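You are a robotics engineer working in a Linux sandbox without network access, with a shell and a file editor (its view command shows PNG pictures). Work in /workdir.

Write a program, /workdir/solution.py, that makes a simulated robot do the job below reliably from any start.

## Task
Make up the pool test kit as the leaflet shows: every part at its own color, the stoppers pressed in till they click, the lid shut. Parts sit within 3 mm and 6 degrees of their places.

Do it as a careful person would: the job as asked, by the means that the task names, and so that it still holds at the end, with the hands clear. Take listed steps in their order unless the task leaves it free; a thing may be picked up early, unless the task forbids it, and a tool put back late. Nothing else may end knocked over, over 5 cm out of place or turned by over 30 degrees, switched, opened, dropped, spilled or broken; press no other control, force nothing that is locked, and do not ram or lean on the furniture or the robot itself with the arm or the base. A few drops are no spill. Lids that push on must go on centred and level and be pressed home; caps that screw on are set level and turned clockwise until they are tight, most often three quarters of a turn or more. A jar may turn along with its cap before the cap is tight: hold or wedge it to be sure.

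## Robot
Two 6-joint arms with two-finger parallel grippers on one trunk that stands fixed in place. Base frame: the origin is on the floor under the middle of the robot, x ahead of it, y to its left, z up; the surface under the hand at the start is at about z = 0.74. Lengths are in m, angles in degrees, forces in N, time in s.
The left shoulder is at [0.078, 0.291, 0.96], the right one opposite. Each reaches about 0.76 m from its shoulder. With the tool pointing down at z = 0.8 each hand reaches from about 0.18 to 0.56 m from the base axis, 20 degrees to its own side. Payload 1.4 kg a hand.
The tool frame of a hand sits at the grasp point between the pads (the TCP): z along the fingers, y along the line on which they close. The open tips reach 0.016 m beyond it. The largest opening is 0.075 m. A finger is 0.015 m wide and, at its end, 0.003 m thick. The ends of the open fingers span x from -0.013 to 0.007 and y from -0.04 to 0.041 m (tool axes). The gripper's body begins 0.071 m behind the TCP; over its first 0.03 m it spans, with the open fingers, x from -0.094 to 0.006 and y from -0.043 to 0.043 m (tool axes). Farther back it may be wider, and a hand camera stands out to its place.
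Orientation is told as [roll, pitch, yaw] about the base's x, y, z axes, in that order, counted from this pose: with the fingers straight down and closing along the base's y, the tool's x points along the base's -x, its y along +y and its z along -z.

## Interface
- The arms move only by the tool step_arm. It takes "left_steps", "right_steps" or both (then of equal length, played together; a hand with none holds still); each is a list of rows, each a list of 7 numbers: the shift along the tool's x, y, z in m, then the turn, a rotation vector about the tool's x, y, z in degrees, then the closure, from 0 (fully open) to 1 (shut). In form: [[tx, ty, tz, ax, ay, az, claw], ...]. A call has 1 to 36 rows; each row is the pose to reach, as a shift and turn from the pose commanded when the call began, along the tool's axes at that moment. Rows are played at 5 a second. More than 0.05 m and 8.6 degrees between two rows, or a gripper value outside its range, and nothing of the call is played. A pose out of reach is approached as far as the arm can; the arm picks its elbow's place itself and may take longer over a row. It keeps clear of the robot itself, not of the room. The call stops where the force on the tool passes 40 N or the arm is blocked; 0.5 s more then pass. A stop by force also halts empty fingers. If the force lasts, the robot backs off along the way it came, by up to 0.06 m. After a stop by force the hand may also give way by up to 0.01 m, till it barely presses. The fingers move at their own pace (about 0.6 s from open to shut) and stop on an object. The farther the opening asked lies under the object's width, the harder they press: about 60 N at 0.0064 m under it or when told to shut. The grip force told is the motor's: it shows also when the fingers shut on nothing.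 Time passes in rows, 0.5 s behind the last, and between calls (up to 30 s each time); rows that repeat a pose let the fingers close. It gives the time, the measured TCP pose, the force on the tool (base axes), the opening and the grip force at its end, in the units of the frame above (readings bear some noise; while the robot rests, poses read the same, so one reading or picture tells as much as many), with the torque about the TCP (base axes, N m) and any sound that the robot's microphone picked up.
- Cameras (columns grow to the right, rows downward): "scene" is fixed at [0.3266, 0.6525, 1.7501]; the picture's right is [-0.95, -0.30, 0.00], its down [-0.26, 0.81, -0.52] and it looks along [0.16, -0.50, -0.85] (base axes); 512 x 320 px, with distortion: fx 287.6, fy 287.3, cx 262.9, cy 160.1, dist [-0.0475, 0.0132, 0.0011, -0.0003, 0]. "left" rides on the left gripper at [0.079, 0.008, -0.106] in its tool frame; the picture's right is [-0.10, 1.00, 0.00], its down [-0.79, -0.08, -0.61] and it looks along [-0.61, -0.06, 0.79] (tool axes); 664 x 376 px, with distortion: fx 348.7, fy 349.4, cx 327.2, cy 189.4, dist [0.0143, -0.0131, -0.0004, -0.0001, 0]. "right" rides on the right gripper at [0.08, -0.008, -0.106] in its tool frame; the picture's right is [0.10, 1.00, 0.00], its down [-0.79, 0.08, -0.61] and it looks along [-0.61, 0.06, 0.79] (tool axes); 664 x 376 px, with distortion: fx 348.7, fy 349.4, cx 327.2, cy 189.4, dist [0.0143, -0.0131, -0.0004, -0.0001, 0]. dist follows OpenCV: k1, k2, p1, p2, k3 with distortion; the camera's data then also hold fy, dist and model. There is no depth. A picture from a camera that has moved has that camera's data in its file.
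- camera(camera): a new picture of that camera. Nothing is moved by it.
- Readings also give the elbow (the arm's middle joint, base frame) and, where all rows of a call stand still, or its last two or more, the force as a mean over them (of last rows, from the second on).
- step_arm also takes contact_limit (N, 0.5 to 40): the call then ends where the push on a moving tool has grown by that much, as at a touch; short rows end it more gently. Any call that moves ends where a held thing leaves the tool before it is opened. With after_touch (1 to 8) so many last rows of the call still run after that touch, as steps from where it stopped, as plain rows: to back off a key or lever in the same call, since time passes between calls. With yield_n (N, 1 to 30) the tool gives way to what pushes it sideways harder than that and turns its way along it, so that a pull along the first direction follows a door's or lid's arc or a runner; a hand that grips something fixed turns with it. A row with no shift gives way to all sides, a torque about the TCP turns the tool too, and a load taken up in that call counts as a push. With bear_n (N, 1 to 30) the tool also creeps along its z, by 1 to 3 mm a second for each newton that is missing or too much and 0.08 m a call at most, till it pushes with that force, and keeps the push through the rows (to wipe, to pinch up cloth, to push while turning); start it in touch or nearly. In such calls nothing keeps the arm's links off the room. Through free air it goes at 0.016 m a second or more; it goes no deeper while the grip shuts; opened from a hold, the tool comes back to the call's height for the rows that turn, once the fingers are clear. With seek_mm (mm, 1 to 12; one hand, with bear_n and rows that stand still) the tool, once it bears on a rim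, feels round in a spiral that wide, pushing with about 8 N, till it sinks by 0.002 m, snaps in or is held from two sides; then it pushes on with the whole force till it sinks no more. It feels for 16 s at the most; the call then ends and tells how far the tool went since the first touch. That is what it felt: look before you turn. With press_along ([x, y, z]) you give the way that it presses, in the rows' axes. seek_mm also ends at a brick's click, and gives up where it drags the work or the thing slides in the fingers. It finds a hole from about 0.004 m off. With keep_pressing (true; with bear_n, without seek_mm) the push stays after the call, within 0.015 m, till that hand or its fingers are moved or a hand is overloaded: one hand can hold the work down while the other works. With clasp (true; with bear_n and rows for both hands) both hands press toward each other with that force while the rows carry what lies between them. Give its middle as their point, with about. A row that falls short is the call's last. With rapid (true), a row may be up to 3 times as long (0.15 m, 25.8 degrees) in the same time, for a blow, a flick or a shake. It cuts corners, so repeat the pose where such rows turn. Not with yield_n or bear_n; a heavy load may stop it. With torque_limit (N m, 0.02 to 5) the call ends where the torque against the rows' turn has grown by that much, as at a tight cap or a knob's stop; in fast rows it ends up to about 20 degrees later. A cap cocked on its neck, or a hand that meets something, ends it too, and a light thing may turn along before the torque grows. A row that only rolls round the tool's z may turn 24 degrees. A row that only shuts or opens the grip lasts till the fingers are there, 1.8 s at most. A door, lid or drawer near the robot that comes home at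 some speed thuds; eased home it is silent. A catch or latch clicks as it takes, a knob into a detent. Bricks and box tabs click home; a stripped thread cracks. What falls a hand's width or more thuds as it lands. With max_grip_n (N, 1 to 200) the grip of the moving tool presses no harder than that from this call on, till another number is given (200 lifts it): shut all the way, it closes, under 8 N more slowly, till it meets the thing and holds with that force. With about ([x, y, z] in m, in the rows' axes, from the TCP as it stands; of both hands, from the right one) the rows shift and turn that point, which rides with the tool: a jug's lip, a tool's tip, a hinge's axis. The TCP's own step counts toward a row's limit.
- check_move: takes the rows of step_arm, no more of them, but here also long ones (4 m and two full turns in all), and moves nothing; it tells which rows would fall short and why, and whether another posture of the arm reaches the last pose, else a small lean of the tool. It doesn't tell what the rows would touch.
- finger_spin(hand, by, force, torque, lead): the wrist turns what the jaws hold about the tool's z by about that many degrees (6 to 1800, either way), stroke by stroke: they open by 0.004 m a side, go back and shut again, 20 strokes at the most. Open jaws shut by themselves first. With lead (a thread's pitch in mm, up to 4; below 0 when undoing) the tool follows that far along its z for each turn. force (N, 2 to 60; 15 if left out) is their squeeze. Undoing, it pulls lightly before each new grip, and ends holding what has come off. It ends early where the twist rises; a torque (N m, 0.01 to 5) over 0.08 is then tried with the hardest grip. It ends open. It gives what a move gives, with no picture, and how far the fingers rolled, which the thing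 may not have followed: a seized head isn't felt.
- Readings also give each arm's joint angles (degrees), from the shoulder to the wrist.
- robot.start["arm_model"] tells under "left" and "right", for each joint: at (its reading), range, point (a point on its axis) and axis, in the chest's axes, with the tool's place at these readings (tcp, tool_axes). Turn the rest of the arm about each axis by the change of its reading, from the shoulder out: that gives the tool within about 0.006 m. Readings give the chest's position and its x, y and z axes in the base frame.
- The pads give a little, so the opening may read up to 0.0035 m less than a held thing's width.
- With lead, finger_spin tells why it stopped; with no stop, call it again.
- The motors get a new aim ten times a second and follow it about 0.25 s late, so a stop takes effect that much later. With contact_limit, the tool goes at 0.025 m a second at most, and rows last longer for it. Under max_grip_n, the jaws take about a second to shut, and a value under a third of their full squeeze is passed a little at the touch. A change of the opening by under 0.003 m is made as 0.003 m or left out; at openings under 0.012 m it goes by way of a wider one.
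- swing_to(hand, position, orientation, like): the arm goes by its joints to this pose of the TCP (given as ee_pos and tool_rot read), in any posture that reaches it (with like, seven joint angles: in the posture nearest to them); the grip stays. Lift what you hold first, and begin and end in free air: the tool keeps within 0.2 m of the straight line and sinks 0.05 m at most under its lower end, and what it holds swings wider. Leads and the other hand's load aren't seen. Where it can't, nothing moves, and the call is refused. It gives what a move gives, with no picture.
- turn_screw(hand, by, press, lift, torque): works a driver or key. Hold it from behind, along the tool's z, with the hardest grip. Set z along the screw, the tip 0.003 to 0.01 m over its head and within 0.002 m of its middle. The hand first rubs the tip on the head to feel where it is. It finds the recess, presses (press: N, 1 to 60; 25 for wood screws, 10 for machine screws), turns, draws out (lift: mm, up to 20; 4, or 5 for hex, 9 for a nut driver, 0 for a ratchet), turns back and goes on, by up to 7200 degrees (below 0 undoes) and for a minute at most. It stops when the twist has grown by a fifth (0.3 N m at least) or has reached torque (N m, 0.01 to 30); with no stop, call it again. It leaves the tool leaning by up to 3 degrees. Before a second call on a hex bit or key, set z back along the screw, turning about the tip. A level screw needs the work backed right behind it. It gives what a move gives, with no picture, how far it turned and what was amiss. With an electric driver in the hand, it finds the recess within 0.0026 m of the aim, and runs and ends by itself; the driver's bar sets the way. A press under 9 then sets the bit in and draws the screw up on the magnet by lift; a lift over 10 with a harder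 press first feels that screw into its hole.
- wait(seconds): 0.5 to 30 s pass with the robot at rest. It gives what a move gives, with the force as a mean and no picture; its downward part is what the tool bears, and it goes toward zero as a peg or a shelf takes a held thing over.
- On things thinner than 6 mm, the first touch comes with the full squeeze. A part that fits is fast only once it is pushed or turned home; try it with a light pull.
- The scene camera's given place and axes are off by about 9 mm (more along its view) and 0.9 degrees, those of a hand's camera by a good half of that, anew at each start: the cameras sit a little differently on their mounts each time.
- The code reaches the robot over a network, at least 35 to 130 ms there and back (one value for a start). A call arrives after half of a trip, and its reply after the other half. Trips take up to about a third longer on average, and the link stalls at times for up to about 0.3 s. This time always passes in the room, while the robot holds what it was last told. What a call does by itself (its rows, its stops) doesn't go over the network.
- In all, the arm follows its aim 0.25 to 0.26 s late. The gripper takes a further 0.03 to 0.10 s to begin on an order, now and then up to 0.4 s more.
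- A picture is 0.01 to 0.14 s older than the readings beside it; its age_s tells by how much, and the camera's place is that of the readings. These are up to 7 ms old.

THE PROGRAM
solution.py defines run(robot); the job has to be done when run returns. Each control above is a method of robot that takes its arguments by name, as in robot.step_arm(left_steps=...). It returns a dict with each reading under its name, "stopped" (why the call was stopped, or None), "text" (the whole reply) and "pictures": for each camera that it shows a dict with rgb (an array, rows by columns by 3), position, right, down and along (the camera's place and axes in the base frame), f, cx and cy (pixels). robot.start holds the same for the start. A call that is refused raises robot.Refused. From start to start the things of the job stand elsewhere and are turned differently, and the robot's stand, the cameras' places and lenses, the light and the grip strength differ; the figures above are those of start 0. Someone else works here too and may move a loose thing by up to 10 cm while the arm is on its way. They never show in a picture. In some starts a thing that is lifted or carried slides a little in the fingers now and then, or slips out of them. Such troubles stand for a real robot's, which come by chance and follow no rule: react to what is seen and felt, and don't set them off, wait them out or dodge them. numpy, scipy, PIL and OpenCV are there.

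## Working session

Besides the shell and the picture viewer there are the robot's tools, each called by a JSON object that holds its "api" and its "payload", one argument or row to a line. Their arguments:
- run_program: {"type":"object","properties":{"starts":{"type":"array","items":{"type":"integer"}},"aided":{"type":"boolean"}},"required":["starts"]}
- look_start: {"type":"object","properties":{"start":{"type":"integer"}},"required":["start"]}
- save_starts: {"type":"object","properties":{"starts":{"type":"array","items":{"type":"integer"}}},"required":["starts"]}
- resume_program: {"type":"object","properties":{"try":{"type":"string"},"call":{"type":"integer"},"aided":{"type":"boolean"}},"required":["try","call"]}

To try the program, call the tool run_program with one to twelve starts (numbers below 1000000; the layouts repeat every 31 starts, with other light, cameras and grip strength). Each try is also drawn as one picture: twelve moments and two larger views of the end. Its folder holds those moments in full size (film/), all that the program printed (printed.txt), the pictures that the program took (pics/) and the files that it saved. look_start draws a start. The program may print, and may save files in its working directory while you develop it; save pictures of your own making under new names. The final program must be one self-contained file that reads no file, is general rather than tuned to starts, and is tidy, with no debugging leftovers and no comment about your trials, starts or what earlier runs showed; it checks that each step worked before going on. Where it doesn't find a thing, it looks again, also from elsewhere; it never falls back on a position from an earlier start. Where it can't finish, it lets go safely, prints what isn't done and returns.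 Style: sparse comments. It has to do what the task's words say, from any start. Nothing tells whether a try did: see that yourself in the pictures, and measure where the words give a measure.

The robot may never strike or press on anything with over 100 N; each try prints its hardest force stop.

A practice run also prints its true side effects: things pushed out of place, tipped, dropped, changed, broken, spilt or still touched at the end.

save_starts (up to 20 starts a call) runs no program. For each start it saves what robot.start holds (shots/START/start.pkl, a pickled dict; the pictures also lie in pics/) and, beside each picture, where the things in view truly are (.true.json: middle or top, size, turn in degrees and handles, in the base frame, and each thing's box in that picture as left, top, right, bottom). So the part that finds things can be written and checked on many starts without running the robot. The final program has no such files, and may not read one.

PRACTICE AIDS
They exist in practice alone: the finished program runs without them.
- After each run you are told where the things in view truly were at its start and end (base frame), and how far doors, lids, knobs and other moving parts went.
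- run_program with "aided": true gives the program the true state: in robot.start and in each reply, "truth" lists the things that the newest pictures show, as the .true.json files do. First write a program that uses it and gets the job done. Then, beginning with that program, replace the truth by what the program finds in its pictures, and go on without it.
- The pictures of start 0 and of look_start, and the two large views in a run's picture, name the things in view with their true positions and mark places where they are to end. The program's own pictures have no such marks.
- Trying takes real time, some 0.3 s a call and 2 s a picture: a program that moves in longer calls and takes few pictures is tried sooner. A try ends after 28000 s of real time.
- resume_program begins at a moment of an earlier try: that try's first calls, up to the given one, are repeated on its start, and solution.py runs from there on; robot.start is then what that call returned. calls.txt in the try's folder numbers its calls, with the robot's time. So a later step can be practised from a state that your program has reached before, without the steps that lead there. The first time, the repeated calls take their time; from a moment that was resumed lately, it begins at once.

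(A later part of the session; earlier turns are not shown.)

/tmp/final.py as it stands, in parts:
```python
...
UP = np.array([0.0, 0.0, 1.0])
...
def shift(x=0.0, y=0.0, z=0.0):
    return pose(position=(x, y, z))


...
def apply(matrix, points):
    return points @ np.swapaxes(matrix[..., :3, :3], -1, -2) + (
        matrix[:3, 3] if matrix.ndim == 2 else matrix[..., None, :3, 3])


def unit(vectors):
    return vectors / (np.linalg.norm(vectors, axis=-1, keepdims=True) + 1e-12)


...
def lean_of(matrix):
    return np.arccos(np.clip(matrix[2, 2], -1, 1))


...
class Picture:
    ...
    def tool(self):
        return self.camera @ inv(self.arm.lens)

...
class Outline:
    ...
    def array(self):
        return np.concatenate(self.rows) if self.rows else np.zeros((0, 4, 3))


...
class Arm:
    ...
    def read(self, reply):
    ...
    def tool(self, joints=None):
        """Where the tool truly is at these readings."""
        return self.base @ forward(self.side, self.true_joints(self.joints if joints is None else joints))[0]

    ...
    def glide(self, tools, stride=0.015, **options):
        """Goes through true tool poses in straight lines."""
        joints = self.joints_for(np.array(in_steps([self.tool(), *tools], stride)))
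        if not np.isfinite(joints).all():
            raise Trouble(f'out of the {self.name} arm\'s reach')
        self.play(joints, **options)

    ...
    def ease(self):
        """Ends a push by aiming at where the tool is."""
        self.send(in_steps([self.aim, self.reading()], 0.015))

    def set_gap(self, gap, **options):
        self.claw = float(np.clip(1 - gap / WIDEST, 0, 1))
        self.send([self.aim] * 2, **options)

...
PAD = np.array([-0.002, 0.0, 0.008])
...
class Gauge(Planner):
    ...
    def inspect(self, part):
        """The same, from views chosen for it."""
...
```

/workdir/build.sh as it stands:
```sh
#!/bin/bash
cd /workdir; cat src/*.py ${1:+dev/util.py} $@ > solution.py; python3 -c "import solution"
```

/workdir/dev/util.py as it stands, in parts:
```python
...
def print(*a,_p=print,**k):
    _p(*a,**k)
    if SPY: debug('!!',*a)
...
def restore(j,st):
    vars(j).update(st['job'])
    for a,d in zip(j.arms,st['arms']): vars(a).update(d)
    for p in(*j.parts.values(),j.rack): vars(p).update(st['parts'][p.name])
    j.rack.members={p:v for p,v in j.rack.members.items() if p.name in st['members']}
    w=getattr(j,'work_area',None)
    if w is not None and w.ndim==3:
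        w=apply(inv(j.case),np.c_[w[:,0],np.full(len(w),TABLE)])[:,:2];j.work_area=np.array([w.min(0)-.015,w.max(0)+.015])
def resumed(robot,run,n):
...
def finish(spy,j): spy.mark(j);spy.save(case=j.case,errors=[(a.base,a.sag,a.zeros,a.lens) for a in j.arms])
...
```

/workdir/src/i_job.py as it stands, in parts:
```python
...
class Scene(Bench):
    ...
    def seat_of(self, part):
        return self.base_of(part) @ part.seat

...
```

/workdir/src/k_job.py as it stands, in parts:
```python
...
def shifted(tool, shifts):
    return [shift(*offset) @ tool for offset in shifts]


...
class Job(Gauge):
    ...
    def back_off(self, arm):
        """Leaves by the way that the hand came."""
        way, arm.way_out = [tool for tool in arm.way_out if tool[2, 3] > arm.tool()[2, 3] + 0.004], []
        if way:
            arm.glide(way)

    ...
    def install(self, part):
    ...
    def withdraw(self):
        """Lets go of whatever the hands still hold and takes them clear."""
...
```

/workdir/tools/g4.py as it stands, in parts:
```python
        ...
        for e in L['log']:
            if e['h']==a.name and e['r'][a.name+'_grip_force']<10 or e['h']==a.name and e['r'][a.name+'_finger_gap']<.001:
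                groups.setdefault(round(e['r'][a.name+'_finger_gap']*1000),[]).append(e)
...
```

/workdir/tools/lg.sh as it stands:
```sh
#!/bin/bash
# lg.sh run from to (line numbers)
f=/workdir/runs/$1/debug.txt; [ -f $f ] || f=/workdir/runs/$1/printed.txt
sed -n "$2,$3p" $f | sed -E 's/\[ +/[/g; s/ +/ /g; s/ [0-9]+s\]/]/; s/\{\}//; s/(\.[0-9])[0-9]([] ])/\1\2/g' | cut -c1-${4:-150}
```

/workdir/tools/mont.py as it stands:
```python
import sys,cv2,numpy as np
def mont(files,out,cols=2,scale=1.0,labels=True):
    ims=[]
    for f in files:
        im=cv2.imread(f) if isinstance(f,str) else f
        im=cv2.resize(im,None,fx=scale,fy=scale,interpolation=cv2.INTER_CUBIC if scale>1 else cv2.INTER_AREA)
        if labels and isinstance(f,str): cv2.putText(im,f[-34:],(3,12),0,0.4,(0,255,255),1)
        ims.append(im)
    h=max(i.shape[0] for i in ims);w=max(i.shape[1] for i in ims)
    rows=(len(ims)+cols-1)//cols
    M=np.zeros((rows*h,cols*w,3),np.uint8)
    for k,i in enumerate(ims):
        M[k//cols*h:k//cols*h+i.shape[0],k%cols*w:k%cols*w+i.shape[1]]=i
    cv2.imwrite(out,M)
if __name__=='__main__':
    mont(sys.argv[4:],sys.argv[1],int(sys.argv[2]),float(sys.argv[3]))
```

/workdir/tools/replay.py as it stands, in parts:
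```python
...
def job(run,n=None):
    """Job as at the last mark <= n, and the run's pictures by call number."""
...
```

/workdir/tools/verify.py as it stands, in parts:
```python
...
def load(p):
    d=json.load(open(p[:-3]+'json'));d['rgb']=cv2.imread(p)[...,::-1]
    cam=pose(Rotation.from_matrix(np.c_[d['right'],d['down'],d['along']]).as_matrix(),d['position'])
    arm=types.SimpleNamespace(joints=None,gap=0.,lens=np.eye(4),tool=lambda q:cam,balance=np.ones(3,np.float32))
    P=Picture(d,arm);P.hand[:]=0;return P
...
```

View /workdir/v/m.png

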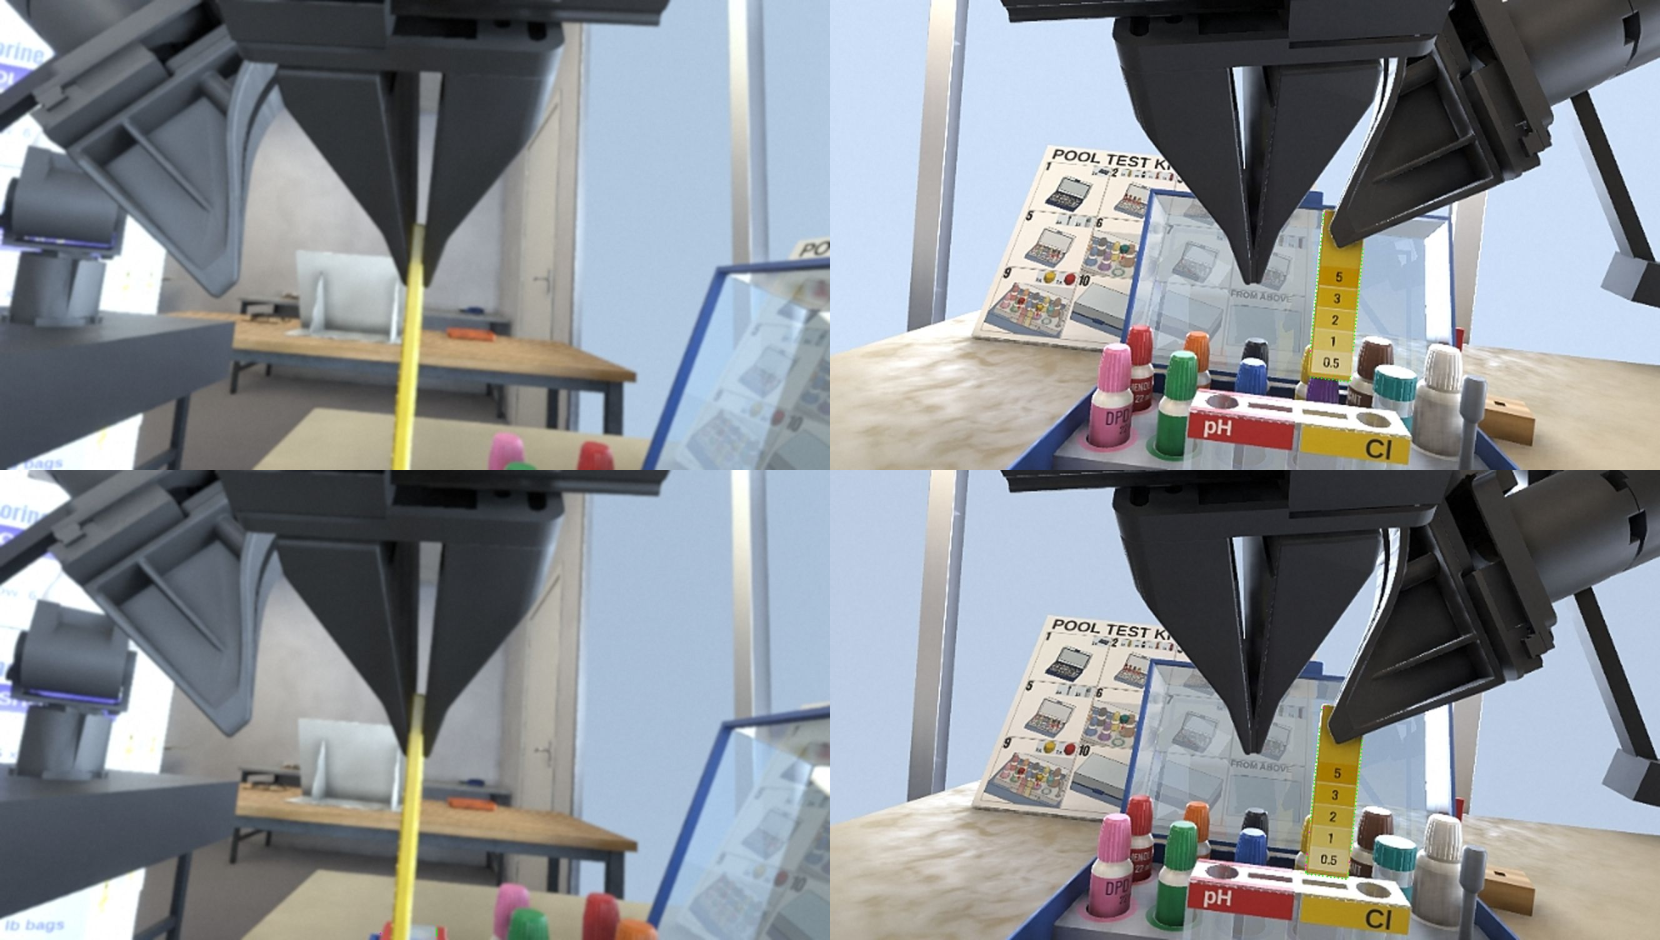

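```bash
cd /workdir; sed -n 60,177p src/b_vision.py; sed -n 285,341p src/d_parts.py
```

```text
    def shows(self, pixels, hidden=None):
        inside = ((pixels > 2) & (pixels < self.size - 3)).all(-1)
        return inside & (sample(self.hand if hidden is None else hidden, pixels) < 1)


class Outline:
    """Points on a thing's edges, each with the edge's direction, the way out across it, and its kind."""

    def __init__(self):
        self.rows = []

    def add(self, points, along, outward, kind):
        points = np.atleast_2d(points)
        columns = [np.broadcast_to(np.asarray(c, float), (len(points), 3)) for c in (points, along, outward, kind)]
        self.rows.append(np.stack(columns, 1))

    def line(self, start, end, outward, kind, spacing=0.004):
        start, end = np.array(start, float), np.array(end, float)
        count = max(2, int(np.linalg.norm(end - start) / spacing))
        self.add(start + (np.arange(count)[:, None] + 0.5) / count * (end - start), unit(end - start), outward, kind)

    def circle(self, centre, radius, kind, count=28):
        angles = np.linspace(0, 2 * np.pi, count, endpoint=False)
        out = np.c_[np.cos(angles), np.sin(angles), 0 * angles]
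        self.add(np.array(centre) + radius * out, np.cross(UP, out), out, kind)

    def array(self):
        return np.concatenate(self.rows) if self.rows else np.zeros((0, 4, 3))


def find_edges(picture, frame, outline, reach, hidden, judge):
    """Searches across each edge point; `judge` rates the colour steps met on the way."""
    points = apply(frame, outline[:, 0])
    pixels = picture.project(points)
    along = picture.project(points + 1e-4 * outline[:, 1] @ frame[:3, :3].T) - pixels
    out = picture.project(points + 1e-3 * outline[:, 2] @ frame[:3, :3].T) - pixels
    normals = unit(along[:, ::-1] * [-1, 1])
    breadth = (normals * out).sum(1)
    normals *= np.sign(breadth)[:, None]
    usable = picture.shows(pixels, hidden) & (abs(breadth) > 0.25)
    outline, pixels, normals = outline[usable], pixels[usable], normals[usable]
    if not usable.any():
        return outline, pixels, normals, 0
    offsets = np.arange(-reach - 3, reach + 3.01, 0.25)
    track = pixels[:, None] + normals[:, None] * offsets[:, None]
    colours = picture.colours(track)
    centres = np.arange(12, len(offsets) - 12)
    rating = judge(log_colour(colours), centres, outline[:, 3])
    best = (rating * np.exp(-0.5 * (offsets[centres] / reach) ** 2)).argmax(1)
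    rows = np.arange(len(best))[:, None]
    at = centres[best][:, None]
    window = at + np.arange(-5, 6)
    contrast = unit(colours[rows, at + 4] - colours[rows, at - 4])
    slope = ((colours[rows, window + 2] - colours[rows, window - 2]) * contrast).sum(2)
    slope = np.maximum(slope - 0.5 * slope.max(1, keepdims=True), 0) + 1e-6
    found = (slope * offsets[window]).sum(1) / slope.sum(1)
    good = rating[rows[:, 0], best] > 0.2
    return outline[good], (pixels + normals * found[:, None])[good], normals[good], usable.sum()


def known_step(logs, centres, steps):
    """Rates steps against the change of log colour that each edge should show."""
    axis = steps - 0.6 * steps.mean(1, keepdims=True)
    axis = axis / (axis * steps).sum(1, keepdims=True)
    level = (logs * axis[:, None]).sum(2)
    return np.minimum(level[:, centres + 3] - level[:, centres - 3], 1.5)


class Fit:
    """A thing's pose from its edges, held near a prior pose by `spread`.

    Blur and shading make a thing look fatter or thinner, by about `slack` pixels.
    """

    def __init__(self, picture, prior, spread, outline_at, judge, hidden=None, reaches=(5, 3, 2, 1.5), slack=0.01):
        weight = np.eye(7) / slack ** 2
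        weight[:6, :6] = inv(covariance(spread))
        self.pose, swell = prior, 0.0
        for reach in reaches:
            edges, pixels, normals, self.tried = find_edges(
                picture, self.pose, outline_at(self.pose), reach, hidden, judge)
            scale = max(0.45, reach / 3)

            def misses(frame):
                return ((picture.project(apply(frame, edges[:, 0])) - pixels) * normals).sum(1) + swell

            for _ in range(4):
                miss = misses(self.pose)
                slopes = np.stack([(misses(self.pose @ step(d)) - miss) / 1e-5 for d in np.eye(6) * 1e-5]
                                  + [np.ones(len(miss))], 1)
                trust = 1 / (1 + (miss / scale) ** 2) / (2 * scale) ** 2
                doubt = inv(slopes.T @ (slopes * trust[:, None]) + weight)
                change = doubt @ (slopes.T @ (trust * miss) + weight @ np.r_[six_of(inv(prior) @ self.pose), swell])
                self.pose, swell = self.pose @ step(-change[:6]), swell - change[6]
        self.edges, self.pixels, self.miss, self.swell = edges, pixels, misses(self.pose), swell  # dev
        self.hits = int((abs(misses(self.pose)) < 0.9).sum())
        self.share = self.hits / max(self.tried, 1)
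        self.score = self.hits * self.share
        self.covariance = doubt[:6, :6]
        self.information = inv(self.covariance) - weight[:6, :6] + np.eye(6)


def best_fit(fits):
    """The first fit that is plainly right, or else the best."""
    best = None
    for fit in fits:
        if best is None or fit.share > best.share:
            best = fit
        if best.share > 0.85:
            break
    return best


# How far to search for edges in each round of a fit, in pixels.
COARSE = (8, 4, 2, 1.5)
WIDE_AND_NARROW = (COARSE, (16, *COARSE), COARSE[1:])


    return outline[unhidden(picture.eye, apply(frame, outline[:, 0]), solids)]


def fit_part(picture, part, prior, spread, solids=(), ladders=WIDE_AND_NARROW, hidden=None):
    slack = np.hypot(0.3, 0.2 * MM * picture.focal[0] / np.linalg.norm(picture.eye - prior[:3, 3]))
    outlines = [functools.partial(visible_outline, part, picture, solids, glare=glare) for glare in part.glares]
    return best_fit(Fit(picture, prior, spread, outline_at, paint_edge, hidden, reaches, slack)
                    for reaches in ladders for outline_at in outlines)


def fit_along(picture, part, prior, spread, solids, hidden=None):
    """Stripes also fit when shifted along themselves, so other places are tried. Gives the fit and the slip."""
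    best, chosen = fit_part(picture, part, prior, spread, solids, hidden=hidden), np.eye(4)
    least = 1.4 * best.score + 5
    for slip in part.slips if best.share < 0.72 else ():
        fit = fit_part(picture, part, prior @ slip, spread, solids, hidden=hidden)
        if fit.share > 0.55 and fit.score > least:
            best, chosen, least = fit, slip, fit.score
    return best, chosen


def view_quality(picture, part, frame, solids):
    points = apply(frame, np.array([point for point, _ in part.probes]))
    shown = picture.shows(picture.project(points))
    if not shown.any():
        return 0.0
    shown &= unhidden(picture.eye, points, solids)
    return shown.mean() ** 2 * min(0.3 / np.linalg.norm(picture.eye - points[0]), 1.2) ** 2


def edge_scores(picture, part, frame, moves, solids):
    """How well the part's edges show for each of these small moves, and how much this picture counts."""
    outline = visible_outline(part, picture, solids, frame, 0.005)
    points = apply(frame, outline[:, 0])
    pixels = picture.project(points)
    out = picture.project(points + 1e-3 * outline[:, 2] @ frame[:3, :3].T) - pixels
    normals = unit((picture.project(points + 1e-3 * outline[:, 1] @ frame[:3, :3].T) - pixels)[:, ::-1] * [-1, 1])
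    usable = picture.shows(pixels)
    if usable.sum() < 6:
        return np.zeros(len(moves)), 0.0
    distance = np.linalg.norm(picture.eye - frame[:3, 3])
    reach = np.clip(0.002 * picture.focal[0] / distance, 1.5, 5)
    across = (normals * np.sign((normals * out).sum(1, keepdims=True)) * reach)[usable]
    pixels = picture.project(points[usable] + moves[:, None])
    inside, outside = (log_colour(picture.colours(pixels + sign * across)) for sign in (-1, 1))
    rating = edge_rating(inside, outside, np.linalg.norm(outside - inside, axis=-1), outline[usable, 3])
    return rating.mean(1), usable.mean() ** 2 * min(0.3 / distance, 1.5) ** 2


def edge_grain(picture):
    """At each pixel the edge's doubled direction, as long as the edge is strong for its surroundings."""
    gy, gx = np.gradient(cv2.GaussianBlur(log_colour(picture.rgb), (0, 0), 0.8), axis=(0, 1))
    strength = np.sqrt((gx * gx + gy * gy).sum(2, keepdims=True)) + 1e-6
    grain = cv2.GaussianBlur(np.dstack([(gx * gx - gy * gy).sum(2), 2 * (gx * gy).sum(2)]) / strength, (0, 0), 1.2)
    return grain / (cv2.GaussianBlur(strength, (0, 0), 10)[..., None] + 0.008)
```

```bash
cd /workdir && grep -n "class Stirrer" -A28 src/d_parts.py; cat > tools/q2.py <<'EOF'
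from replay import *
S.debug=lambda*a:None
run=sys.argv[1];j,pics,L=job(run,int(sys.argv[2]))
seat=j.seat_of(j.parts['stirrer'])
for rng in sys.argv[3:]:
  a,b=map(int,rng.split('-'));print()
  for n,k,kw,r in L['moves']:
    if a<=n<=b:
        for arm in j.arms:
            if arm.name+'_steps' in kw:
                arm.read(r);t=arm.tool();back=np.cross(UP,unit(t[:3,1]*[1,1,0]));d=apply(t,PAD)-seat[:3,3]
                print(n,arm.name,'rows',len(kw[arm.name+'_steps']),'pad back/side/up',np.round([d@back*1e3,d@t[:3,1]*1e3,d[2]*1e3],1),'tilt',round(np.degrees(lean_of(-t)),1),'gap',round(arm.gap*1e3,1),'F',arm.force)
EOF
cd tools; python3 q2.py 062_start68 700 697-703 729-736 763-770 797-805
```

```text
698 right rows 7 pad back/side/up [ 2.7  2.3 94.2] tilt 28.6 gap 12.5 F [-0.2 -1.   1.5]
699 right rows 5 pad back/side/up [ 1.9  0.9 78.2] tilt 28.9 gap 12.5 F [0.  0.4 2.7]
700 right rows 2 pad back/side/up [ 1.7  1.3 78.7] tilt 29.0 gap 12.5 F [ 0.4 -0.4  0.8]
701 right rows 2 pad back/side/up [ 1.7  1.3 78.8] tilt 29.0 gap 23.5 F [-0.1  1.  -0.4]
702 right rows 8 pad back/side/up [ 44.2   0.9 152.2] tilt 29.0 gap 23.5 F [ 1.7 -0.4 -0.2]

730 right rows 7 pad back/side/up [ -7.6   0.6 106.3] tilt 29.9 gap 12.6 F [1.  0.1 2.4]
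731 right rows 7 pad back/side/up [-1.5  2.1 97.9] tilt 28.3 gap 12.6 F [-0.9 -1.4 -0.9]
732 right rows 5 pad back/side/up [-2.1 -0.7 82.6] tilt 28.8 gap 12.6 F [-0.9  0.4  5. ]
733 right rows 2 pad back/side/up [-1.9 -0.7 82.9] tilt 28.7 gap 12.6 F [-1.5 -0.8  0.6]
734 right rows 2 pad back/side/up [-2.6 -0.1 82.6] tilt 28.9 gap 23.7 F [ 1.   0.  -0.6]
735 right rows 7 pad back/side/up [ 38.1  -2.2 157.8] tilt 28.9 gap 23.7 F [1.3 0.8 0.1]

764 right rows 7 pad back/side/up [ -3.3   0.7 105.6] tilt 28.5 gap 12.6 F [0.7 0.1 5.2]
765 right rows 7 pad back/side/up [-0.8  0.8 96. ] tilt 27.7 gap 12.6 F [ 0.8 -0.1 -0.6]
766 right rows 5 pad back/side/up [-1.  -0.7 81.1] tilt 28.0 gap 12.6 F [0.9 0.5 5. ]
767 right rows 2 pad back/side/up [-1.  -1.  82.1] tilt 27.9 gap 12.6 F [-3.2 -0.6 -0.4]
768 right rows 2 pad back/side/up [-1.3 -0.8 82.4] tilt 28.0 gap 23.7 F [-0.8  0.3  0.7]
769 right rows 7 pad back/side/up [ 40.9   0.  156. ] tilt 28.1 gap 23.7 F [1.5 1.  0. ]

798 right rows 7 pad back/side/up [ -0.8   0.  105.2] tilt 28.7 gap 12.5 F [-0.2 -0.3  4.8]
799 right rows 7 pad back/side/up [ -4.1  -1.5 105.3] tilt 29.4 gap 12.5 F [ 0.7 -0.5  4.2]
800 right rows 7 pad back/side/up [ 0.6  0.2 97.2] tilt 28.1 gap 12.5 F [-1.4 -0.1  1.1]
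801 right rows 5 pad back/side/up [ 0.9 -0.7 81.3] tilt 28.0 gap 12.5 F [0.2 0.5 5.3]
802 right rows 2 pad back/side/up [ 0.9 -1.5 81.9] tilt 28.1 gap 12.5 F [ 2.5  0.2 -0.8]
803 right rows 2 pad back/side/up [ 0.6 -0.6 82. ] tilt 28.1 gap 24.5 F [-1.2  0.   0. ]
804 right rows 9 pad back/side/up [ 42.7  -1.4 155. ] tilt 28.2 gap 24.5 F [ 1.3  0.8 -0.7]
```

```bash
cd /workdir && n=$(grep -n "come to lean" runs/062_start68/debug.txt | head -1 | cut -d: -f1); tools/lg.sh 062_start68 $((n-2)) $((n+115)) 170 | grep -E "held|rel|done|seen" | cut -c1-130; grep -n -i "stirrer" src/d_parts.py
```

```text
[674] done 0.807 [(49, np.int64(54)), (47, np.int64(52)), (31, np.int64(50))] [0.6 1.8 -2.2 12.4 45.6 -0.0] true [0.492, -0.09, 0.
[677] seen 0.714 50 [2.3 -1.2 0.8 -26.2 -11.2 6.2 ]
[680] seen 0.8 56 [-3.9 -1.2 -0.2 6.3 -31.9 1.4]
[685] held 0.6 66 -0.147 [0.6 -1.0 1.4 -14.6 -0.4 4.0] true [0.494, -0.089, 0.899] tilt 1 z [0.853, 0.945]
[690] held 0.557 54 0.269 [-0.1 -1.1 0.4 -11.1 0.3 2.6] true [0.491, -0.088, 0.836] tilt 1 z [0.789, 0.882]
[692] held 0.588 57 0.353 [-0.1 -0.9 1.1 -8.4 0.3 1.7] true [0.491, -0.088, 0.835] tilt 1 z [0.789, 0.882]
[692] rel [-1.0 2.0 44.7 11.1 -7.7 -2.5]
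[695] held 0.546 53 0.179 [1.5 -1. 1.0 -10.9 -4.8 2.7 ] true [0.492, -0.09, 0.821] tilt 0 z [0.775, 0.867]
[697] held 0.546 53 0.0 [0.9 -0.7 0.3 -8.5 -3.9 2.1] true [0.492, -0.09, 0.821] tilt 0 z [0.775, 0.867]
[697] rel [1.1 -0.2 29.4 0.9 -3.8 6.9]
[706] done 0.853 [(39, np.int64(45)), (45, np.int64(52))] [0.3 0.3 -0.3 87.2 -89.2 2.6] true [0.487, -0.094, 0.7] tilt 8 z [0.743,
[710] seen 0.792 57 [1.1 -0.3 0.7 3.7 5.9 4.3]
[713] seen 0.746 53 [-1.9 0.5 0.4 0.9 -13.4 -6.1]
[717] held 0.6 66 0.006 [-0.6 0.0 -0.1 2.8 2.4 -0.9] true [0.486, -0.095, 0.894] tilt 9 z [0.848, 0.941]
[722] held 0.619 60 0.376 [-1.1 -0.2 0.4 0.6 2.4 -0.4] true [0.491, -0.091, 0.835] tilt 1 z [0.789, 0.881]
[724] held 0.639 62 0.402 [-2.8 -0.1 1.2 3.1 3.7 -1.2] true [0.491, -0.091, 0.835] tilt 1 z [0.789, 0.881]
[724] rel [-2.4 -0.3 46.1 4.3 -6.8 -0.7]
[727] held 0.619 60 0.232 [-2.2 -0.4 0.5 -0.6 0.0 -0.2] true [0.493, -0.09, 0.819] tilt 0 z [0.773, 0.865]
[729] held 0.598 58 0.258 [-2.4 -0.3 0.6 -0.8 0.7 -0.1] true [0.493, -0.09, 0.819] tilt 0 z [0.773, 0.865]
[729] rel [-0.2 -0.6 29.5 -0.4 -0.3 0.8]
[739] done 0.831 [(29, np.int64(31)), (42, np.int64(53))] [-0.3 0.3 -0.3 84.2 -58.8 2.0] true [0.488, -0.094, 0.7] tilt 7 z [0.743
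[743] seen 0.789 56 [2.0 -0.0 -0.0 -5.8 9.0 1.8]
[746] seen 0.714 50 [-3.3 -0.2 0.8 5.9 -4.9 -0.5]
[751] held 0.649 63 -0.137 [0.0 0.3 0.3 8.0 0.4 -2.4] true [0.487, -0.095, 0.897] tilt 7 z [0.85, 0.943]
[756] held 0.629 61 0.303 [0.5 0.1 0.4 6.0 -5.7 -2.0] true [0.492, -0.089, 0.834] tilt 2 z [0.788, 0.881]
[758] held 0.649 63 0.393 [-1.5 0.2 1.4 8.5 -0.4 -2.8] true [0.492, -0.089, 0.834] tilt 2 z [0.788, 0.881]
[758] rel [0.2 0.4 45.8 4.0 -26.4 3.3]
[761] held 0.598 58 0.184 [-0.1 -0.3 -0.4 -4.8 -5.5 1.3] true [0.494, -0.088, 0.819] tilt 0 z [0.773, 0.865]
[763] held 0.6 66 0.349 [-0.2 -0.4 1.0 -4.7 -9.3 1.2] true [0.494, -0.088, 0.819] tilt 0 z [0.773, 0.865]
[763] rel [2.3 -0.3 29.9 -10.5 -11.6 3.9]
[773] done 0.818 [(29, np.int64(31)), (40, np.int64(52))] [-0. -0.5 -0.4 47.3 -85.4 0.1] true [0.487, -0.092, 0.7] tilt 7 z [0.743
[777] seen 0.847 61 [0.5 -0.9 0.9 -5.6 5.5 -1.0]
[780] seen 0.7 49 [-2. 0.7 0.2 0.5 -8.1 -1.3]
[785] held 0.6 66 -0.278 [0.4 0.6 0.4 12.1 -1.1 -3.6] true [0.488, -0.093, 0.898] tilt 7 z [0.851, 0.944]
[790] held 0.608 59 0.1 [0.1 -0.0 0.2 2.3 -1.4 -1. ] true [0.494, -0.089, 0.834] tilt 1 z [0.788, 0.881]
[792] held 0.649 63 0.285 [-0.7 -0.1 1. -0.3 -3.4 -0.0] true [0.494, -0.089, 0.834] tilt 1 z [0.788, 0.881]
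[792] rel [1.0 -0.7 46.3 -7.2 -27.7 -1.0]
[795] held 0.6 65 0.175 [-1.5 -0.3 0.8 -2.5 0.3 0.3] true [0.493, -0.089, 0.819] tilt 0 z [0.773, 0.865]
[797] held 0.649 63 0.171 [-1.3 -0.4 -0.5 -5.5 2.6 1.5] true [0.493, -0.089, 0.819] tilt 0 z [0.773, 0.865]
[797] rel [0.0 0. 28.5 -4.2 1.9 3.2]
[808] done 0.816 [(40, np.int64(44)), (41, np.int64(54))] [0.8 0.2 -0.5 -1.5 6.2 -0.0] true [0.491, -0.09, 0.7] tilt 0 z [0.744, 0
[816] released 
56:        self.faint = 0.08 * (name in ('white', 'tube', 'black', 'block', 'stirrer'))
205:    """The stand, known by the stirrer and the slides that are still in it."""
212:                        for name, x in (('stirrer', 0.05), ('red slide', 0), ('yellow slide', -0.05))}
250:def stirrer():
251:    part = Turned('stirrer', [(0, 65, 3.8, 3.8, 'grey'), (65, 70, 3.8, 6.8, 'grey'), (70, 91, 6.8, 6.8, 'grey')],
265:             *map(bottle, ('purple', 'blue', 'green', 'pink')), stirrer(), tube(), stopper('teal'), Block(),
269:        well = {'stirrer': 'grey', 'tube': 'teal'}.get(name, name)
455:        count = 5 if by_shape else 30 if part.name in ('white', 'stirrer') else 8
```

```bash
cd /workdir && sed -n 40,75p src/d_parts.py; sed -n 248,262p src/d_parts.py; cat dev/x18.py; python3 - <<'EOF'
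import pickle
L=pickle.load(open('/workdir/runs/062_start68/log.pkl','rb'));print(sorted(L['marks'])[:3])
EOF
```

```text
NO_DROP = ((0.0, 0),)


class Part:
    """A loose part; its frame lies in the middle of its underside, z up."""

    round, stands, clicks, snug = True, True, False, False
    foot, squeeze, weight, most_lean = 0.0, 60, 0.1, rad(4.5)
    skews, glares, slips = (), (False,), ()
    # How far above its seat it may be let go, and the cost of that.
    drops = ((0.0, 0), (0.011, 2.5))

    def __init__(self, name):
        self.name, self.pose = name, None
        self.lost, self.sought, self.sunk, self.placed = True, False, False, False
        self.host = self.seat = None
        self.faint = 0.08 * (name in ('white', 'tube', 'black', 'block', 'stirrer'))

    def stances(self, spacing=10):
        """The ways it can rest on the table."""
        yaws = rad(np.arange(0, 360, spacing))
        upright = [standing(0, 0, yaw, self.foot) for yaw in ([0] if self.round else yaws)]
        lying = [standing(0, 0, yaw, self.half[1]) @ pose(turn([roll, 0, 0])) @ shift(z=-self.height / 2)
                 for yaw in yaws for roll in rad([90, 60] if self.clicks else [90] if self.round else [90, -90])]
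        return upright, lying + [standing(0, 0, 0, self.height) @ pose(turn([np.pi, 0, 0]))] * self.clicks


class Turned(Part):
    """A round part made of sections: bottom, top, bottom radius and top radius in mm, and paint."""

    def __init__(self, name, sections, holds, weight=0.1, squeeze=60):
        super().__init__(name)
        self.weight, self.squeeze = weight, squeeze
        self.holds = [(0, (0, 0, height * MM), width * MM, cost) for height, width, cost in holds]
        self.sections = [(*np.array(section[:4]) * MM, section[4]) for section in sections]
        self.height = self.sections[-1][1]


def stirrer():
    part = Turned('stirrer', [(0, 65, 3.8, 3.8, 'grey'), (65, 70, 3.8, 6.8, 'grey'), (70, 91, 6.8, 6.8, 'grey')],
                  [(82, 14, 0)])
    part.foot, part.stands, part.snug, part.drops, part.most_lean = 0.006, False, True, NO_DROP, rad(2.4)
    return part


def tube():
    return Turned('tube', [(0, 51.5, 12.5, 12.5, 'clear'), (51.5, 65.3, 12.6, 12.6, 'teal'),
                           (65.3, 75, 12.5, 12.5, 'clear'), (75, 76, 12.3, 12.3, 'white')], [(64, 25, 0)], squeeze=40)


def make_parts():
RUN,MARK=open('/workdir/dev/which.txt').read().split()[:2]
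OFFS=[float(n) for n in open('/workdir/dev/which.txt').read().split()[2:]]
def run(robot):
    spy,j=resumed(robot,RUN,int(MARK));base=TAB_PINCH.copy()
    try:
        for k,off in enumerate(OFFS):
            TAB_PINCH[0]=base[0]-off*MM
            ways=[(len(j.way_for_lid(a,LID_ANGLES[:LOWERED_STEPS])[0]),a) for a in j.arms]
            n,arm=ways[k%2] if ways[k%2][0]>9 else ways[1-k%2]
            before=j.case;j.park(j.other(arm));arm.sounds=''
            try:
                j.lower_lid(arm,LID_ANGLES[:LOWERED_STEPS]);m=arm.miss(j.lid_way[-1])*1e3;g=arm.gap
                j.raise_lid()
            except Trouble as t: print(t);j.recover();m=g=None
            j.find_case_again()
            print(off,arm.name,n,m,g,'case moved',six_of(inv(before)@j.case)[[0,1,5]]*1e3,arm.sounds)
    finally: j.withdraw();finish(spy,j)
[106, 132, 156]
```

```bash
cd /workdir && cat > dev/x19.py <<'EOF'
RUN,MARK=open('/workdir/dev/which.txt').read().split()[:2]
VARS=open('/workdir/dev/which.txt').read().split()[2:]
def run(robot):
    spy,j=resumed(robot,RUN,int(MARK));p=j.parts['stirrer'];p.most_lean=1;state={}
    def truth(arm):
        r=spy.camera(camera=arm.name)
        t=[t for t in r['truth'] if t['name']=='stirrer']
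        return f"{t[0]['tilt']}@{t[0]['centre'][0]*1e3:.0f},{t[0]['centre'][1]*1e3:.0f}" if t else '?'
    def let_go(part,reach):
        arm=j.carrier;v=state['v'];o=[];T=lambda n:o.append(n+' '+truth(arm))
        if 'o' in v: T('down')
        arm.ease()
        if 'u' in v: arm.glide([shift(z=.004)@arm.tool()],.002)
        T('eased')
        part.pose,part.lost=arm.tool()@j.held,False
        j.carrier,arm.load,arm.weight=None,np.zeros((0,4)),0.
        arm.way_out=shifted(arm.tool(),reach.empty)
        if 's' in v:
            arm.set_gap(.0165)
            if 'o' in v: T('ajar')
            arm.read(spy.wait(seconds=1))
        arm.set_gap(reach.opening+.006*('w' in v))
        if 'o' in v: T('open');spy.wait(seconds=1);T('later')
        j.back_off(arm);T('away')
        print(v,arm.name,round(np.degrees(lean_of(-arm.tool()))),round(reach.opening*1e3),*o)
    j.let_go=let_go
    try:
        for v in VARS:
            state['v']=v;p.placed=False;j.install(p)
            off=j.inspect(p) if 0 else None
            t=[t for t in spy.log[-1]['truth'] if t['name']=='stirrer']
            if t and t[0]['tilt']>2:
                off=j.inspect(p);p.pose=j.seat_of(p)@off
    finally: j.withdraw();finish(spy,j)
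EOF
echo "062_start68 106 o n o n o n o n o n o n" > dev/which.txt; ./build.sh dev/x19.py
```

```text
(no output)
```

{"api": "resume_program", "payload": {
  "try": "062_start68",
  "call": 106,
  "aided": true
}}

```text
start 68: the program ran to its end; ended at 748 s after 437 calls; force stops 0; side effects: none; picture: runs/063_start68/film.png
truly, at the start (base frame, m): green reagent bottle middle [0.558, 0.389, 0.782], turned 62.0 degrees; red reagent bottle middle [0.363, -0.004, 0.782], turned 24.0 degrees; purple reagent bottle middle [0.448, 0.401, 0.782], turned 42.0 degrees; yellow reagent bottle middle [0.625, 0.269, 0.782], turned 42.0 degrees; black reagent bottle middle [0.377, 0.439, 0.782], turned -2.0 degrees; blue reagent bottle middle [0.403, 0.256, 0.782], turned -56.0 degrees; pink reagent bottle middle [0.507, 0.281, 0.782], turned 128.0 degrees; orange reagent bottle middle [0.374, 0.167, 0.782], turned 116.0 degrees; large brown reagent bottle middle [0.598, -0.338, 0.788], turned 37.0 degrees; large white reagent bottle middle [0.694, -0.385, 0.788], turned 25.0 degrees; twin comparator block middle [0.653, -0.229, 0.78], turned 82.0 degrees; red color slide middle [0.51, -0.275, 0.79], turned -76.0 degrees; yellow color slide middle [0.498, -0.226, 0.79], turned -76.0 degrees; sample tube middle [0.411, -0.218, 0.778], turned 26.0 degrees; stirrer middle [0.524, -0.323, 0.792], turned -76.0 degrees; red stopper middle [0.342, -0.248, 0.751], turned 8.0 degrees
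truly, at the end (base frame, m): green reagent bottle middle [0.558, 0.389, 0.782], turned 62.0 degrees; red reagent bottle middle [0.363, -0.004, 0.782], turned 24.0 degrees; purple reagent bottle middle [0.448, 0.401, 0.782], turned 42.0 degrees; yellow reagent bottle middle [0.625, 0.269, 0.782], turned 42.0 degrees; black reagent bottle middle [0.377, 0.439, 0.782], turned -2.0 degrees; blue reagent bottle middle [0.403, 0.256, 0.782], turned -56.0 degrees; pink reagent bottle middle [0.507, 0.281, 0.782], turned 128.0 degrees; orange reagent bottle middle [0.374, 0.167, 0.782], turned 116.0 degrees; large brown reagent bottle middle [0.598, -0.338, 0.788], turned 37.0 degrees; large white reagent bottle middle [0.694, -0.385, 0.788], turned 25.0 degrees; twin comparator block middle [0.653, -0.229, 0.78], turned 82.0 degrees; red color slide middle [0.51, -0.275, 0.79], turned -76.0 degrees; yellow color slide middle [0.498, -0.226, 0.79], turned -76.0 degrees; sample tube middle [0.411, -0.218, 0.778], turned 26.0 degrees; stirrer middle [0.49, -0.09, 0.79], turned -43.0 degrees; red stopper middle [0.342, -0.248, 0.751], turned 8.0 degrees
o right 25 24 down 0@491,-90 eased 1@491,-90 open 0@491,-90 later 0@491,-90 away 0@491,-90
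n right 30 24 eased 0@491,-91 away 0@491,-90
o right 31 24 down 1@490,-90 eased 1@490,-90 open 0@491,-90 later 0@491,-90 away 0@491,-90
n right 30 24 eased 0@491,-90 away 0@491,-90
o right 31 24 down 0@491,-90 eased 0@491,-90 open 0@491,-90 later 0@491,-90 away 0@491,-90
n right 31 24 eased 0@491,-90 away 0@491,-90
o right 30 24 down 0@491,-91 eased 0@491,-91 open 0@491,-91 later 0@491,-91 away 0@491,-91
n right 30 24 eased 0@490,-90 away 0@491,-90
o right 30 24 down 0@490,-90 eased 1@490,-90 open 0@490,-90 later 0@490,-90 away 0@490,-90
n right 30 24 eased 0@490,-90 away 0@490,-90
o right 30 24 down 1@489,-90 eased 1@490,-90 open 0@490,-90 later 0@490,-90 away 0@490,-90
n right 30 24 eased 0@490,-90 away 0@490,-90
```

```bash
cd /workdir && cat > tools/q3.py <<'EOF'
from replay import *
import glob,os
S.debug=lambda*a:None
for f in sorted(glob.glob('/workdir/runs/0[3-9]*/log.pkl')):
    run=f.split('/')[-2]
    if run<sys.argv[1]: continue
    L=pickle.load(open(f,'rb'))
    if not L.get('marks') or not any(e.get('truth') for e in L['log']): continue
    j=Job(types.SimpleNamespace(start=L['start']))
    try: restore(j,pickle.loads(L['marks'][max(L['marks'])]))
    except Exception as e: continue
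    seat=j.seat_of(j.parts['stirrer']);M=L['moves']
    for arm in j.arms:
        mine=[m for m in M if arm.name+'_steps' in m[2]]
        for k in range(3,len(mine)-1):
            g0,g1=mine[k-1][3][arm.name+'_finger_gap'],mine[k][3][arm.name+'_finger_gap']
            if .011<g0<.0145 and g1>g0+.004:
                P=[];F=[];TL=[]
                for m in mine[k-3:k+2]:
                    arm.read(m[3]);t=arm.tool();back=np.cross(UP,unit(t[:3,1]*[1,1,0]));d=apply(t,PAD)-seat[:3,3]
                    P.append(np.array([d@back,d@t[:3,1],d[2]])*1e3);F.append(arm.force[2]);TL.append(t)
                if np.abs(P[3][:2]).max()>15: continue
                def tr(es): 
                    for e in es:
                        for t in e['truth'] or []:
                            if t['name']=='stirrer': return t
                a=tr([e for e in L['log'] if e['n']>mine[k+1][0]]);b=tr([e for e in L['log'][::-1] if e['n']<mine[k-3][0]])
                if not a or not b: continue
                d=(np.array(a['centre'])-seat[:3,3])*1e3;rows=np.array(mine[k+1][2][arm.name+'_steps'])
                print(run,mine[k][0],arm.name[0],f"tilt{np.degrees(lean_of(-t)):.0f} yaw{np.degrees(np.arctan2(-back[1],-back[0])):.0f} gap{g1*1e3:.0f} pad{P[1].round(1)} ease{(P[2]-P[1]).round(1)} open{(P[3]-P[2]).round(1)} out{(P[4]-P[3]).round(0)} r1{(rows[0,:3]*1e3).round(0)} F{F[1]:.0f} before {b['tilt']} after {a['tilt']}".replace('  ',' ').replace('[ ','['), 'BAD %.0f %.0f'%(d@back,d@t[:3,1]) if a['tilt']>2 else '')
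EOF
cd tools; python3 q3.py 050 2>&1 | sed -E 's/ +/ /g; s/_start/_/' | tail -60
```

```text
050_10 372 r tilt30 yaw17 gap24 pad[-0.2 0.9 78.8] ease[-0.3 -0.4 0.9] open[0. -0. 0.] out[42. 0. 73.] r1[-1. 0. -14.] F6 before 1 after 6 BAD -8 16
050_10 404 r tilt30 yaw17 gap24 pad[-0.1 -0.4 80.6] ease[0.1 0.1 0.6] open[0. 0. 0.] out[42. 0. 73.] r1[-0. 1. -14.] F5 before 1 after 0 
050_4 394 r tilt31 yaw29 gap24 pad[-0.7 2. 80.2] ease[0.3 -1. 0.3] open[-0. 0.1 -0. ] out[42. -1. 73.] r1[-0. -1. -15.] F4 before 0 after 8 BAD -3 4
050_4 426 r tilt29 yaw29 gap24 pad[-1.1 1.4 79.9] ease[0.1 -0.3 0.4] open[0. 0.1 -0. ] out[42. -0. 73.] r1[0. -1. -15.] F3 before 0 after 2 
050_5 391 r tilt29 yaw19 gap24 pad[0.1 1.5 79.8] ease[-0.1 -0.4 0.2] open[0. -0. 0.] out[43. 1. 73.] r1[1. 1. -14.] F5 before 1 after 0 
051_15 382 r tilt30 yaw27 gap24 pad[0.4 1.1 77.2] ease[0.1 -0.9 0.8] open[0. -0.1 -0.1] out[41. -0. 74.] r1[-0. -2. -15.] F5 before 1 after 0 
051_16 397 r tilt14 yaw31 gap24 pad[0.3 1.5 78.8] ease[0.8 0.2 0.5] open[0.1 -0. -0.4] out[21. 1. 82.] r1[-1. -1. -16.] F5 before 0 after 0 
051_18 373 r tilt15 yaw39 gap24 pad[1.4 3.4 78.1] ease[0.1 0.1 1. ] open[-0.3 -0.5 0.5] out[20. 1. 81.] r1[-3. 1. -17.] F3 before 0 after 0 
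051_19 380 r tilt25 yaw32 gap24 pad[0.3 1.8 76.9] ease[-0.1 -0.3 0.8] open[-0. -0.2 -0. ] out[35. 0. 76.] r1[-1. -0. -15.] F4 before 1 after 0 
052_17 373 r tilt15 yaw22 gap23 pad[-0.1 -1.1 81.8] ease[-0. -0.1 0.2] open[-0.1 0.5 -0.1] out[21. 0. 82.] r1[-1. -1. -15.] F6 before 1 after 0 
052_19 453 r tilt26 yaw32 gap24 pad[-1.5 3. 81.7] ease[-0.2 -0.9 0.9] open[0.1 0.1 -0.5] out[35. 1. 78.] r1[-1. -1. -15.] F5 before 0 after 0 
054_32 376 r tilt25 yaw10 gap24 pad[0.4 0.6 80.5] ease[0.4 -0.1 0.4] open[-0. 0.2 0.2] out[34. 1. 78.] r1[1. 1. -14.] F4 before 0 after 0 
054_34 455 r tilt15 yaw42 gap24 pad[1.4 0.3 80.5] ease[-0.1 0.2 0.3] open[-0.2 -0.2 0. ] out[22. 1. 81.] r1[-1. -1. -15.] F6 before 0 after 0 
054_37 382 r tilt31 yaw32 gap23 pad[0.8 1.2 80. ] ease[-0. -1.8 0.7] open[-0. 1. -0.1] out[42. -1. 73.] r1[-0. -2. -15.] F3 before 0 after 0 
054_40 382 r tilt15 yaw29 gap23 pad[0.8 0.9 82.2] ease[-0.2 0. 0.6] open[-0. -0.1 0. ] out[23. -1. 82.] r1[-2. -1. -15.] F8 before 0 after 0 
054_44 385 r tilt14 yaw30 gap24 pad[1.2 -0.6 81.5] ease[-0.2 -0.6 0.4] open[-0. 0. 0.] out[21. -0. 82.] r1[-2. -2. -15.] F6 before 0 after 0 
054_45 385 r tilt21 yaw31 gap23 pad[-1.3 0.3 79.3] ease[-0.4 -0.3 1. ] open[-0. -0.1 -0. ] out[29. 1. 81.] r1[-1. -1. -15.] F4 before 1 after 0 
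058_38 392 r tilt16 yaw29 gap25 pad[-1.5 -3.2 83.1] ease[0.2 -0.2 0.7] open[0. -0.4 0. ] out[23. 1. 81.] r1[-3. -1. -15.] F8 before 0 after 0 
058_48 384 r tilt14 yaw22 gap24 pad[0.9 -0.2 79.9] ease[-0.1 -0.6 0.3] open[0. 0. 0.] out[21. 0. 82.] r1[-1. -1. -15.] F6 before 0 after 0 
058_50 394 r tilt25 yaw31 gap24 pad[-1.5 -1. 82.5] ease[0. -0.8 0.6] open[0. 0.1 -0. ] out[35. 1. 77.] r1[-0. -1. -15.] F3 before 0 after 0 
061_57 513 r tilt31 yaw10 gap24 pad[-1. -0.5 81. ] ease[-0.1 -0.4 0.6] open[0.1 0.5 -0. ] out[41. -2. 74.] r1[0. 0. -14.] F6 before 1 after 0 
062_62 386 r tilt31 yaw39 gap24 pad[-0.4 -0.7 79.8] ease[0.2 0.1 0.5] open[0.3 -0.1 -0.6] out[41. -1. 75.] r1[-1. -1. -15.] F4 before 0 after 5 BAD -7 5
062_62 418 r tilt30 yaw39 gap24 pad[1.8 -1. 82.5] ease[0.7 -0.2 0.8] open[-0.1 0.3 0.3] out[42. -1. 74.] r1[-1. -1. -16.] F5 before 0 after 0 
062_63 385 r tilt25 yaw10 gap24 pad[-0.8 2.3 81.1] ease[0. -0.5 0.5] open[-0.3 0.1 0.2] out[36. -0. 77.] r1[1. 1. -14.] F4 before 0 after 0 
062_64 399 r tilt36 yaw32 gap24 pad[-1.1 0.7 80.8] ease[0.1 -0.9 0.2] open[-0.1 0.1 -0. ] out[47. -1. 71.] r1[1. -0. -14.] F3 before 1 after 0 
062_65 440 r tilt15 yaw43 gap24 pad[-1.9 0. 80.2] ease[-0.2 -0.1 0.5] open[0. -0. -0.] out[21. -2. 81.] r1[-1. -1. -15.] F6 before 1 after 0 
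062_66 390 r tilt31 yaw29 gap24 pad[-2. 0.5 80.8] ease[-0.1 -0.1 0.6] open[-0. 0.2 -0. ] out[42. -0. 74.] r1[-1. -0. -15.] F4 before 1 after 0 
062_67 361 r tilt30 yaw20 gap24 pad[-1. 0.8 80.8] ease[0.2 -0.7 0.4] open[-0.3 0.3 0. ] out[42. -0. 75.] r1[1. 0. -14.] F6 before 1 after 0 
062_68 382 r tilt26 yaw32 gap24 pad[-2. -0.5 81.1] ease[-0.2 0.9 0.7] open[0. -0.7 0.1] out[33. 1. 78.] r1[-0. -0. -15.] F4 before 1 after 0 
062_68 701 r tilt29 yaw32 gap24 pad[1.9 0.9 78.2] ease[-0.2 0.4 0.5] open[0. 0. 0.] out[42. -0. 73.] r1[0. -0. -15.] F3 before 0 after 8 BAD 7 -16
062_68 734 r tilt29 yaw32 gap24 pad[-2.1 -0.7 82.6] ease[0.2 -0. 0.3] open[-0.7 0.6 -0.3] out[41. -2. 75.] r1[0. -1. -14.] F5 before 0 after 7 BAD 6 -17
062_68 768 r tilt28 yaw32 gap24 pad[-1. -0.7 81.1] ease[0.1 -0.3 0.9] open[-0.3 0.2 0.3] out[42. 1. 74.] r1[0. -1. -15.] F5 before 0 after 7 BAD 6 -15
062_68 803 r tilt28 yaw32 gap24 pad[0.9 -0.7 81.3] ease[0. -0.7 0.6] open[-0.3 0.9 0.1] out[42. -1. 73.] r1[1. -1. -15.] F5 before 0 after 0 
062_69 384 r tilt15 yaw19 gap24 pad[-1.1 -0.2 79.6] ease[-0.4 -0.4 0.9] open[0. -0.2 -0. ] out[21. 0. 81.] r1[-3. 1. -15.] F5 before 0 after 2 
062_70 381 r tilt30 yaw10 gap24 pad[1.1 1.9 81.7] ease[0.1 -0.2 0.5] open[-0. 0.1 -0.1] out[41. -2. 72.] r1[0. 1. -15.] F5 before 0 after 0 
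062_71 388 r tilt16 yaw29 gap24 pad[-1.2 -0.1 81.8] ease[0. -0.5 0.5] open[0.2 -0. -0.1] out[23. -2. 82.] r1[-2. -1. -15.] F6 before 0 after 0 
063_68 135 r tilt25 yaw32 gap24 pad[-2. -0.4 81.7] ease[-0.3 0.2 0.5] open[0. 0.2 -0. ] out[33. -1. 77.] r1[-0. -0. -15.] F4 before 0 after 0 
063_68 172 r tilt30 yaw32 gap24 pad[-0.4 -1.5 82.3] ease[-0. -0.4 0.6] open[-0. 0.2 0. ] out[42. -1. 75.] r1[0. -1. -15.] F4 before 0 after 0 
063_68 207 r tilt31 yaw32 gap24 pad[0.6 0.5 81.7] ease[0.1 0.1 0.5] open[-0.3 -0.2 0.2] out[42. -0. 73.] r1[0. -1. -15.] F4 before 0 after 0 
063_68 245 r tilt30 yaw32 gap24 pad[2.8 1.3 78.7] ease[-0.1 0. 0.2] open[0. -0. 0.] out[42. -1. 73.] r1[0. -1. -14.] F5 before 0 after 0 
063_68 280 r tilt31 yaw32 gap24 pad[-0.9 0.8 81.3] ease[-0.1 -0.1 0.7] open[0.4 0.1 -0.5] out[42. 1. 75.] r1[0. -1. -15.] F3 before 1 after 0 
063_68 317 r tilt31 yaw32 gap24 pad[-1.2 -0.2 81.8] ease[-0.3 0.3 0.8] open[0.3 0.1 -0.2] out[43. -1. 74.] r1[0. -0. -15.] F4 before 0 after 0 
063_68 352 r tilt30 yaw32 gap24 pad[-0.2 -1. 81.6] ease[0.1 0.1 0.6] open[-0.3 0.1 -0.1] out[42. -1. 74.] r1[0. -0. -15.] F4 before 0 after 0 
063_68 390 r tilt30 yaw32 gap24 pad[1.1 0.8 82.2] ease[0.3 -0.2 0.2] open[-0.3 -0.6 0.3] out[41. 1. 76.] r1[0. -1. -15.] F4 before 1 after 0 
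063_68 425 r tilt30 yaw32 gap24 pad[0. 0.6 82.6] ease[0.1 -0.4 0.2] open[1.3 0.2 -1.2] out[41. 0. 76.] r1[1. -1. -14.] F3 before 0 after 0 
063_68 462 r tilt30 yaw32 gap24 pad[-1. 0.8 81.4] ease[0.4 0. 0.3] open[-0. 0.1 -0. ] out[42. 1. 74.] r1[1. -1. -15.] F5 before 0 after 0 
063_68 497 r tilt30 yaw32 gap24 pad[-0.3 0.7 81.9] ease[-0. -0.5 0.5] open[-0. -0.1 0. ] out[42. -0. 72.] r1[0. -1. -15.] F6 before 0 after 0 
063_68 535 r tilt30 yaw32 gap24 pad[4.1 0.5 80.1] ease[0.2 -0.2 0.6] open[-0. 0.1 -0.1] out[42. -1. 74.] r1[0. -1. -15.] F4 before 0 after 0 
```

```bash
cd /workdir && python3 - <<'EOF'
s=open('dev/x19.py').read()
s=s.replace("        T('eased')\n","        if 'o' in v: T('eased')\n")
s=s.replace("    j.let_go=let_go\n    try:\n","    try:\n        for n in ('white','tube','teal stopper'): j.install(j.parts[n])\n        j.let_go=let_go\n")
s=s.replace("arm.set_gap(.0165)","arm.set_gap(.017)")
open('dev/x19.py','w').write(s)
EOF
echo "062_start68 106 p s p s p s p s p s p s p s p s p s p s p s p s" > dev/which.txt; ./build.sh dev/x19.py
```

```text
(no output)
```

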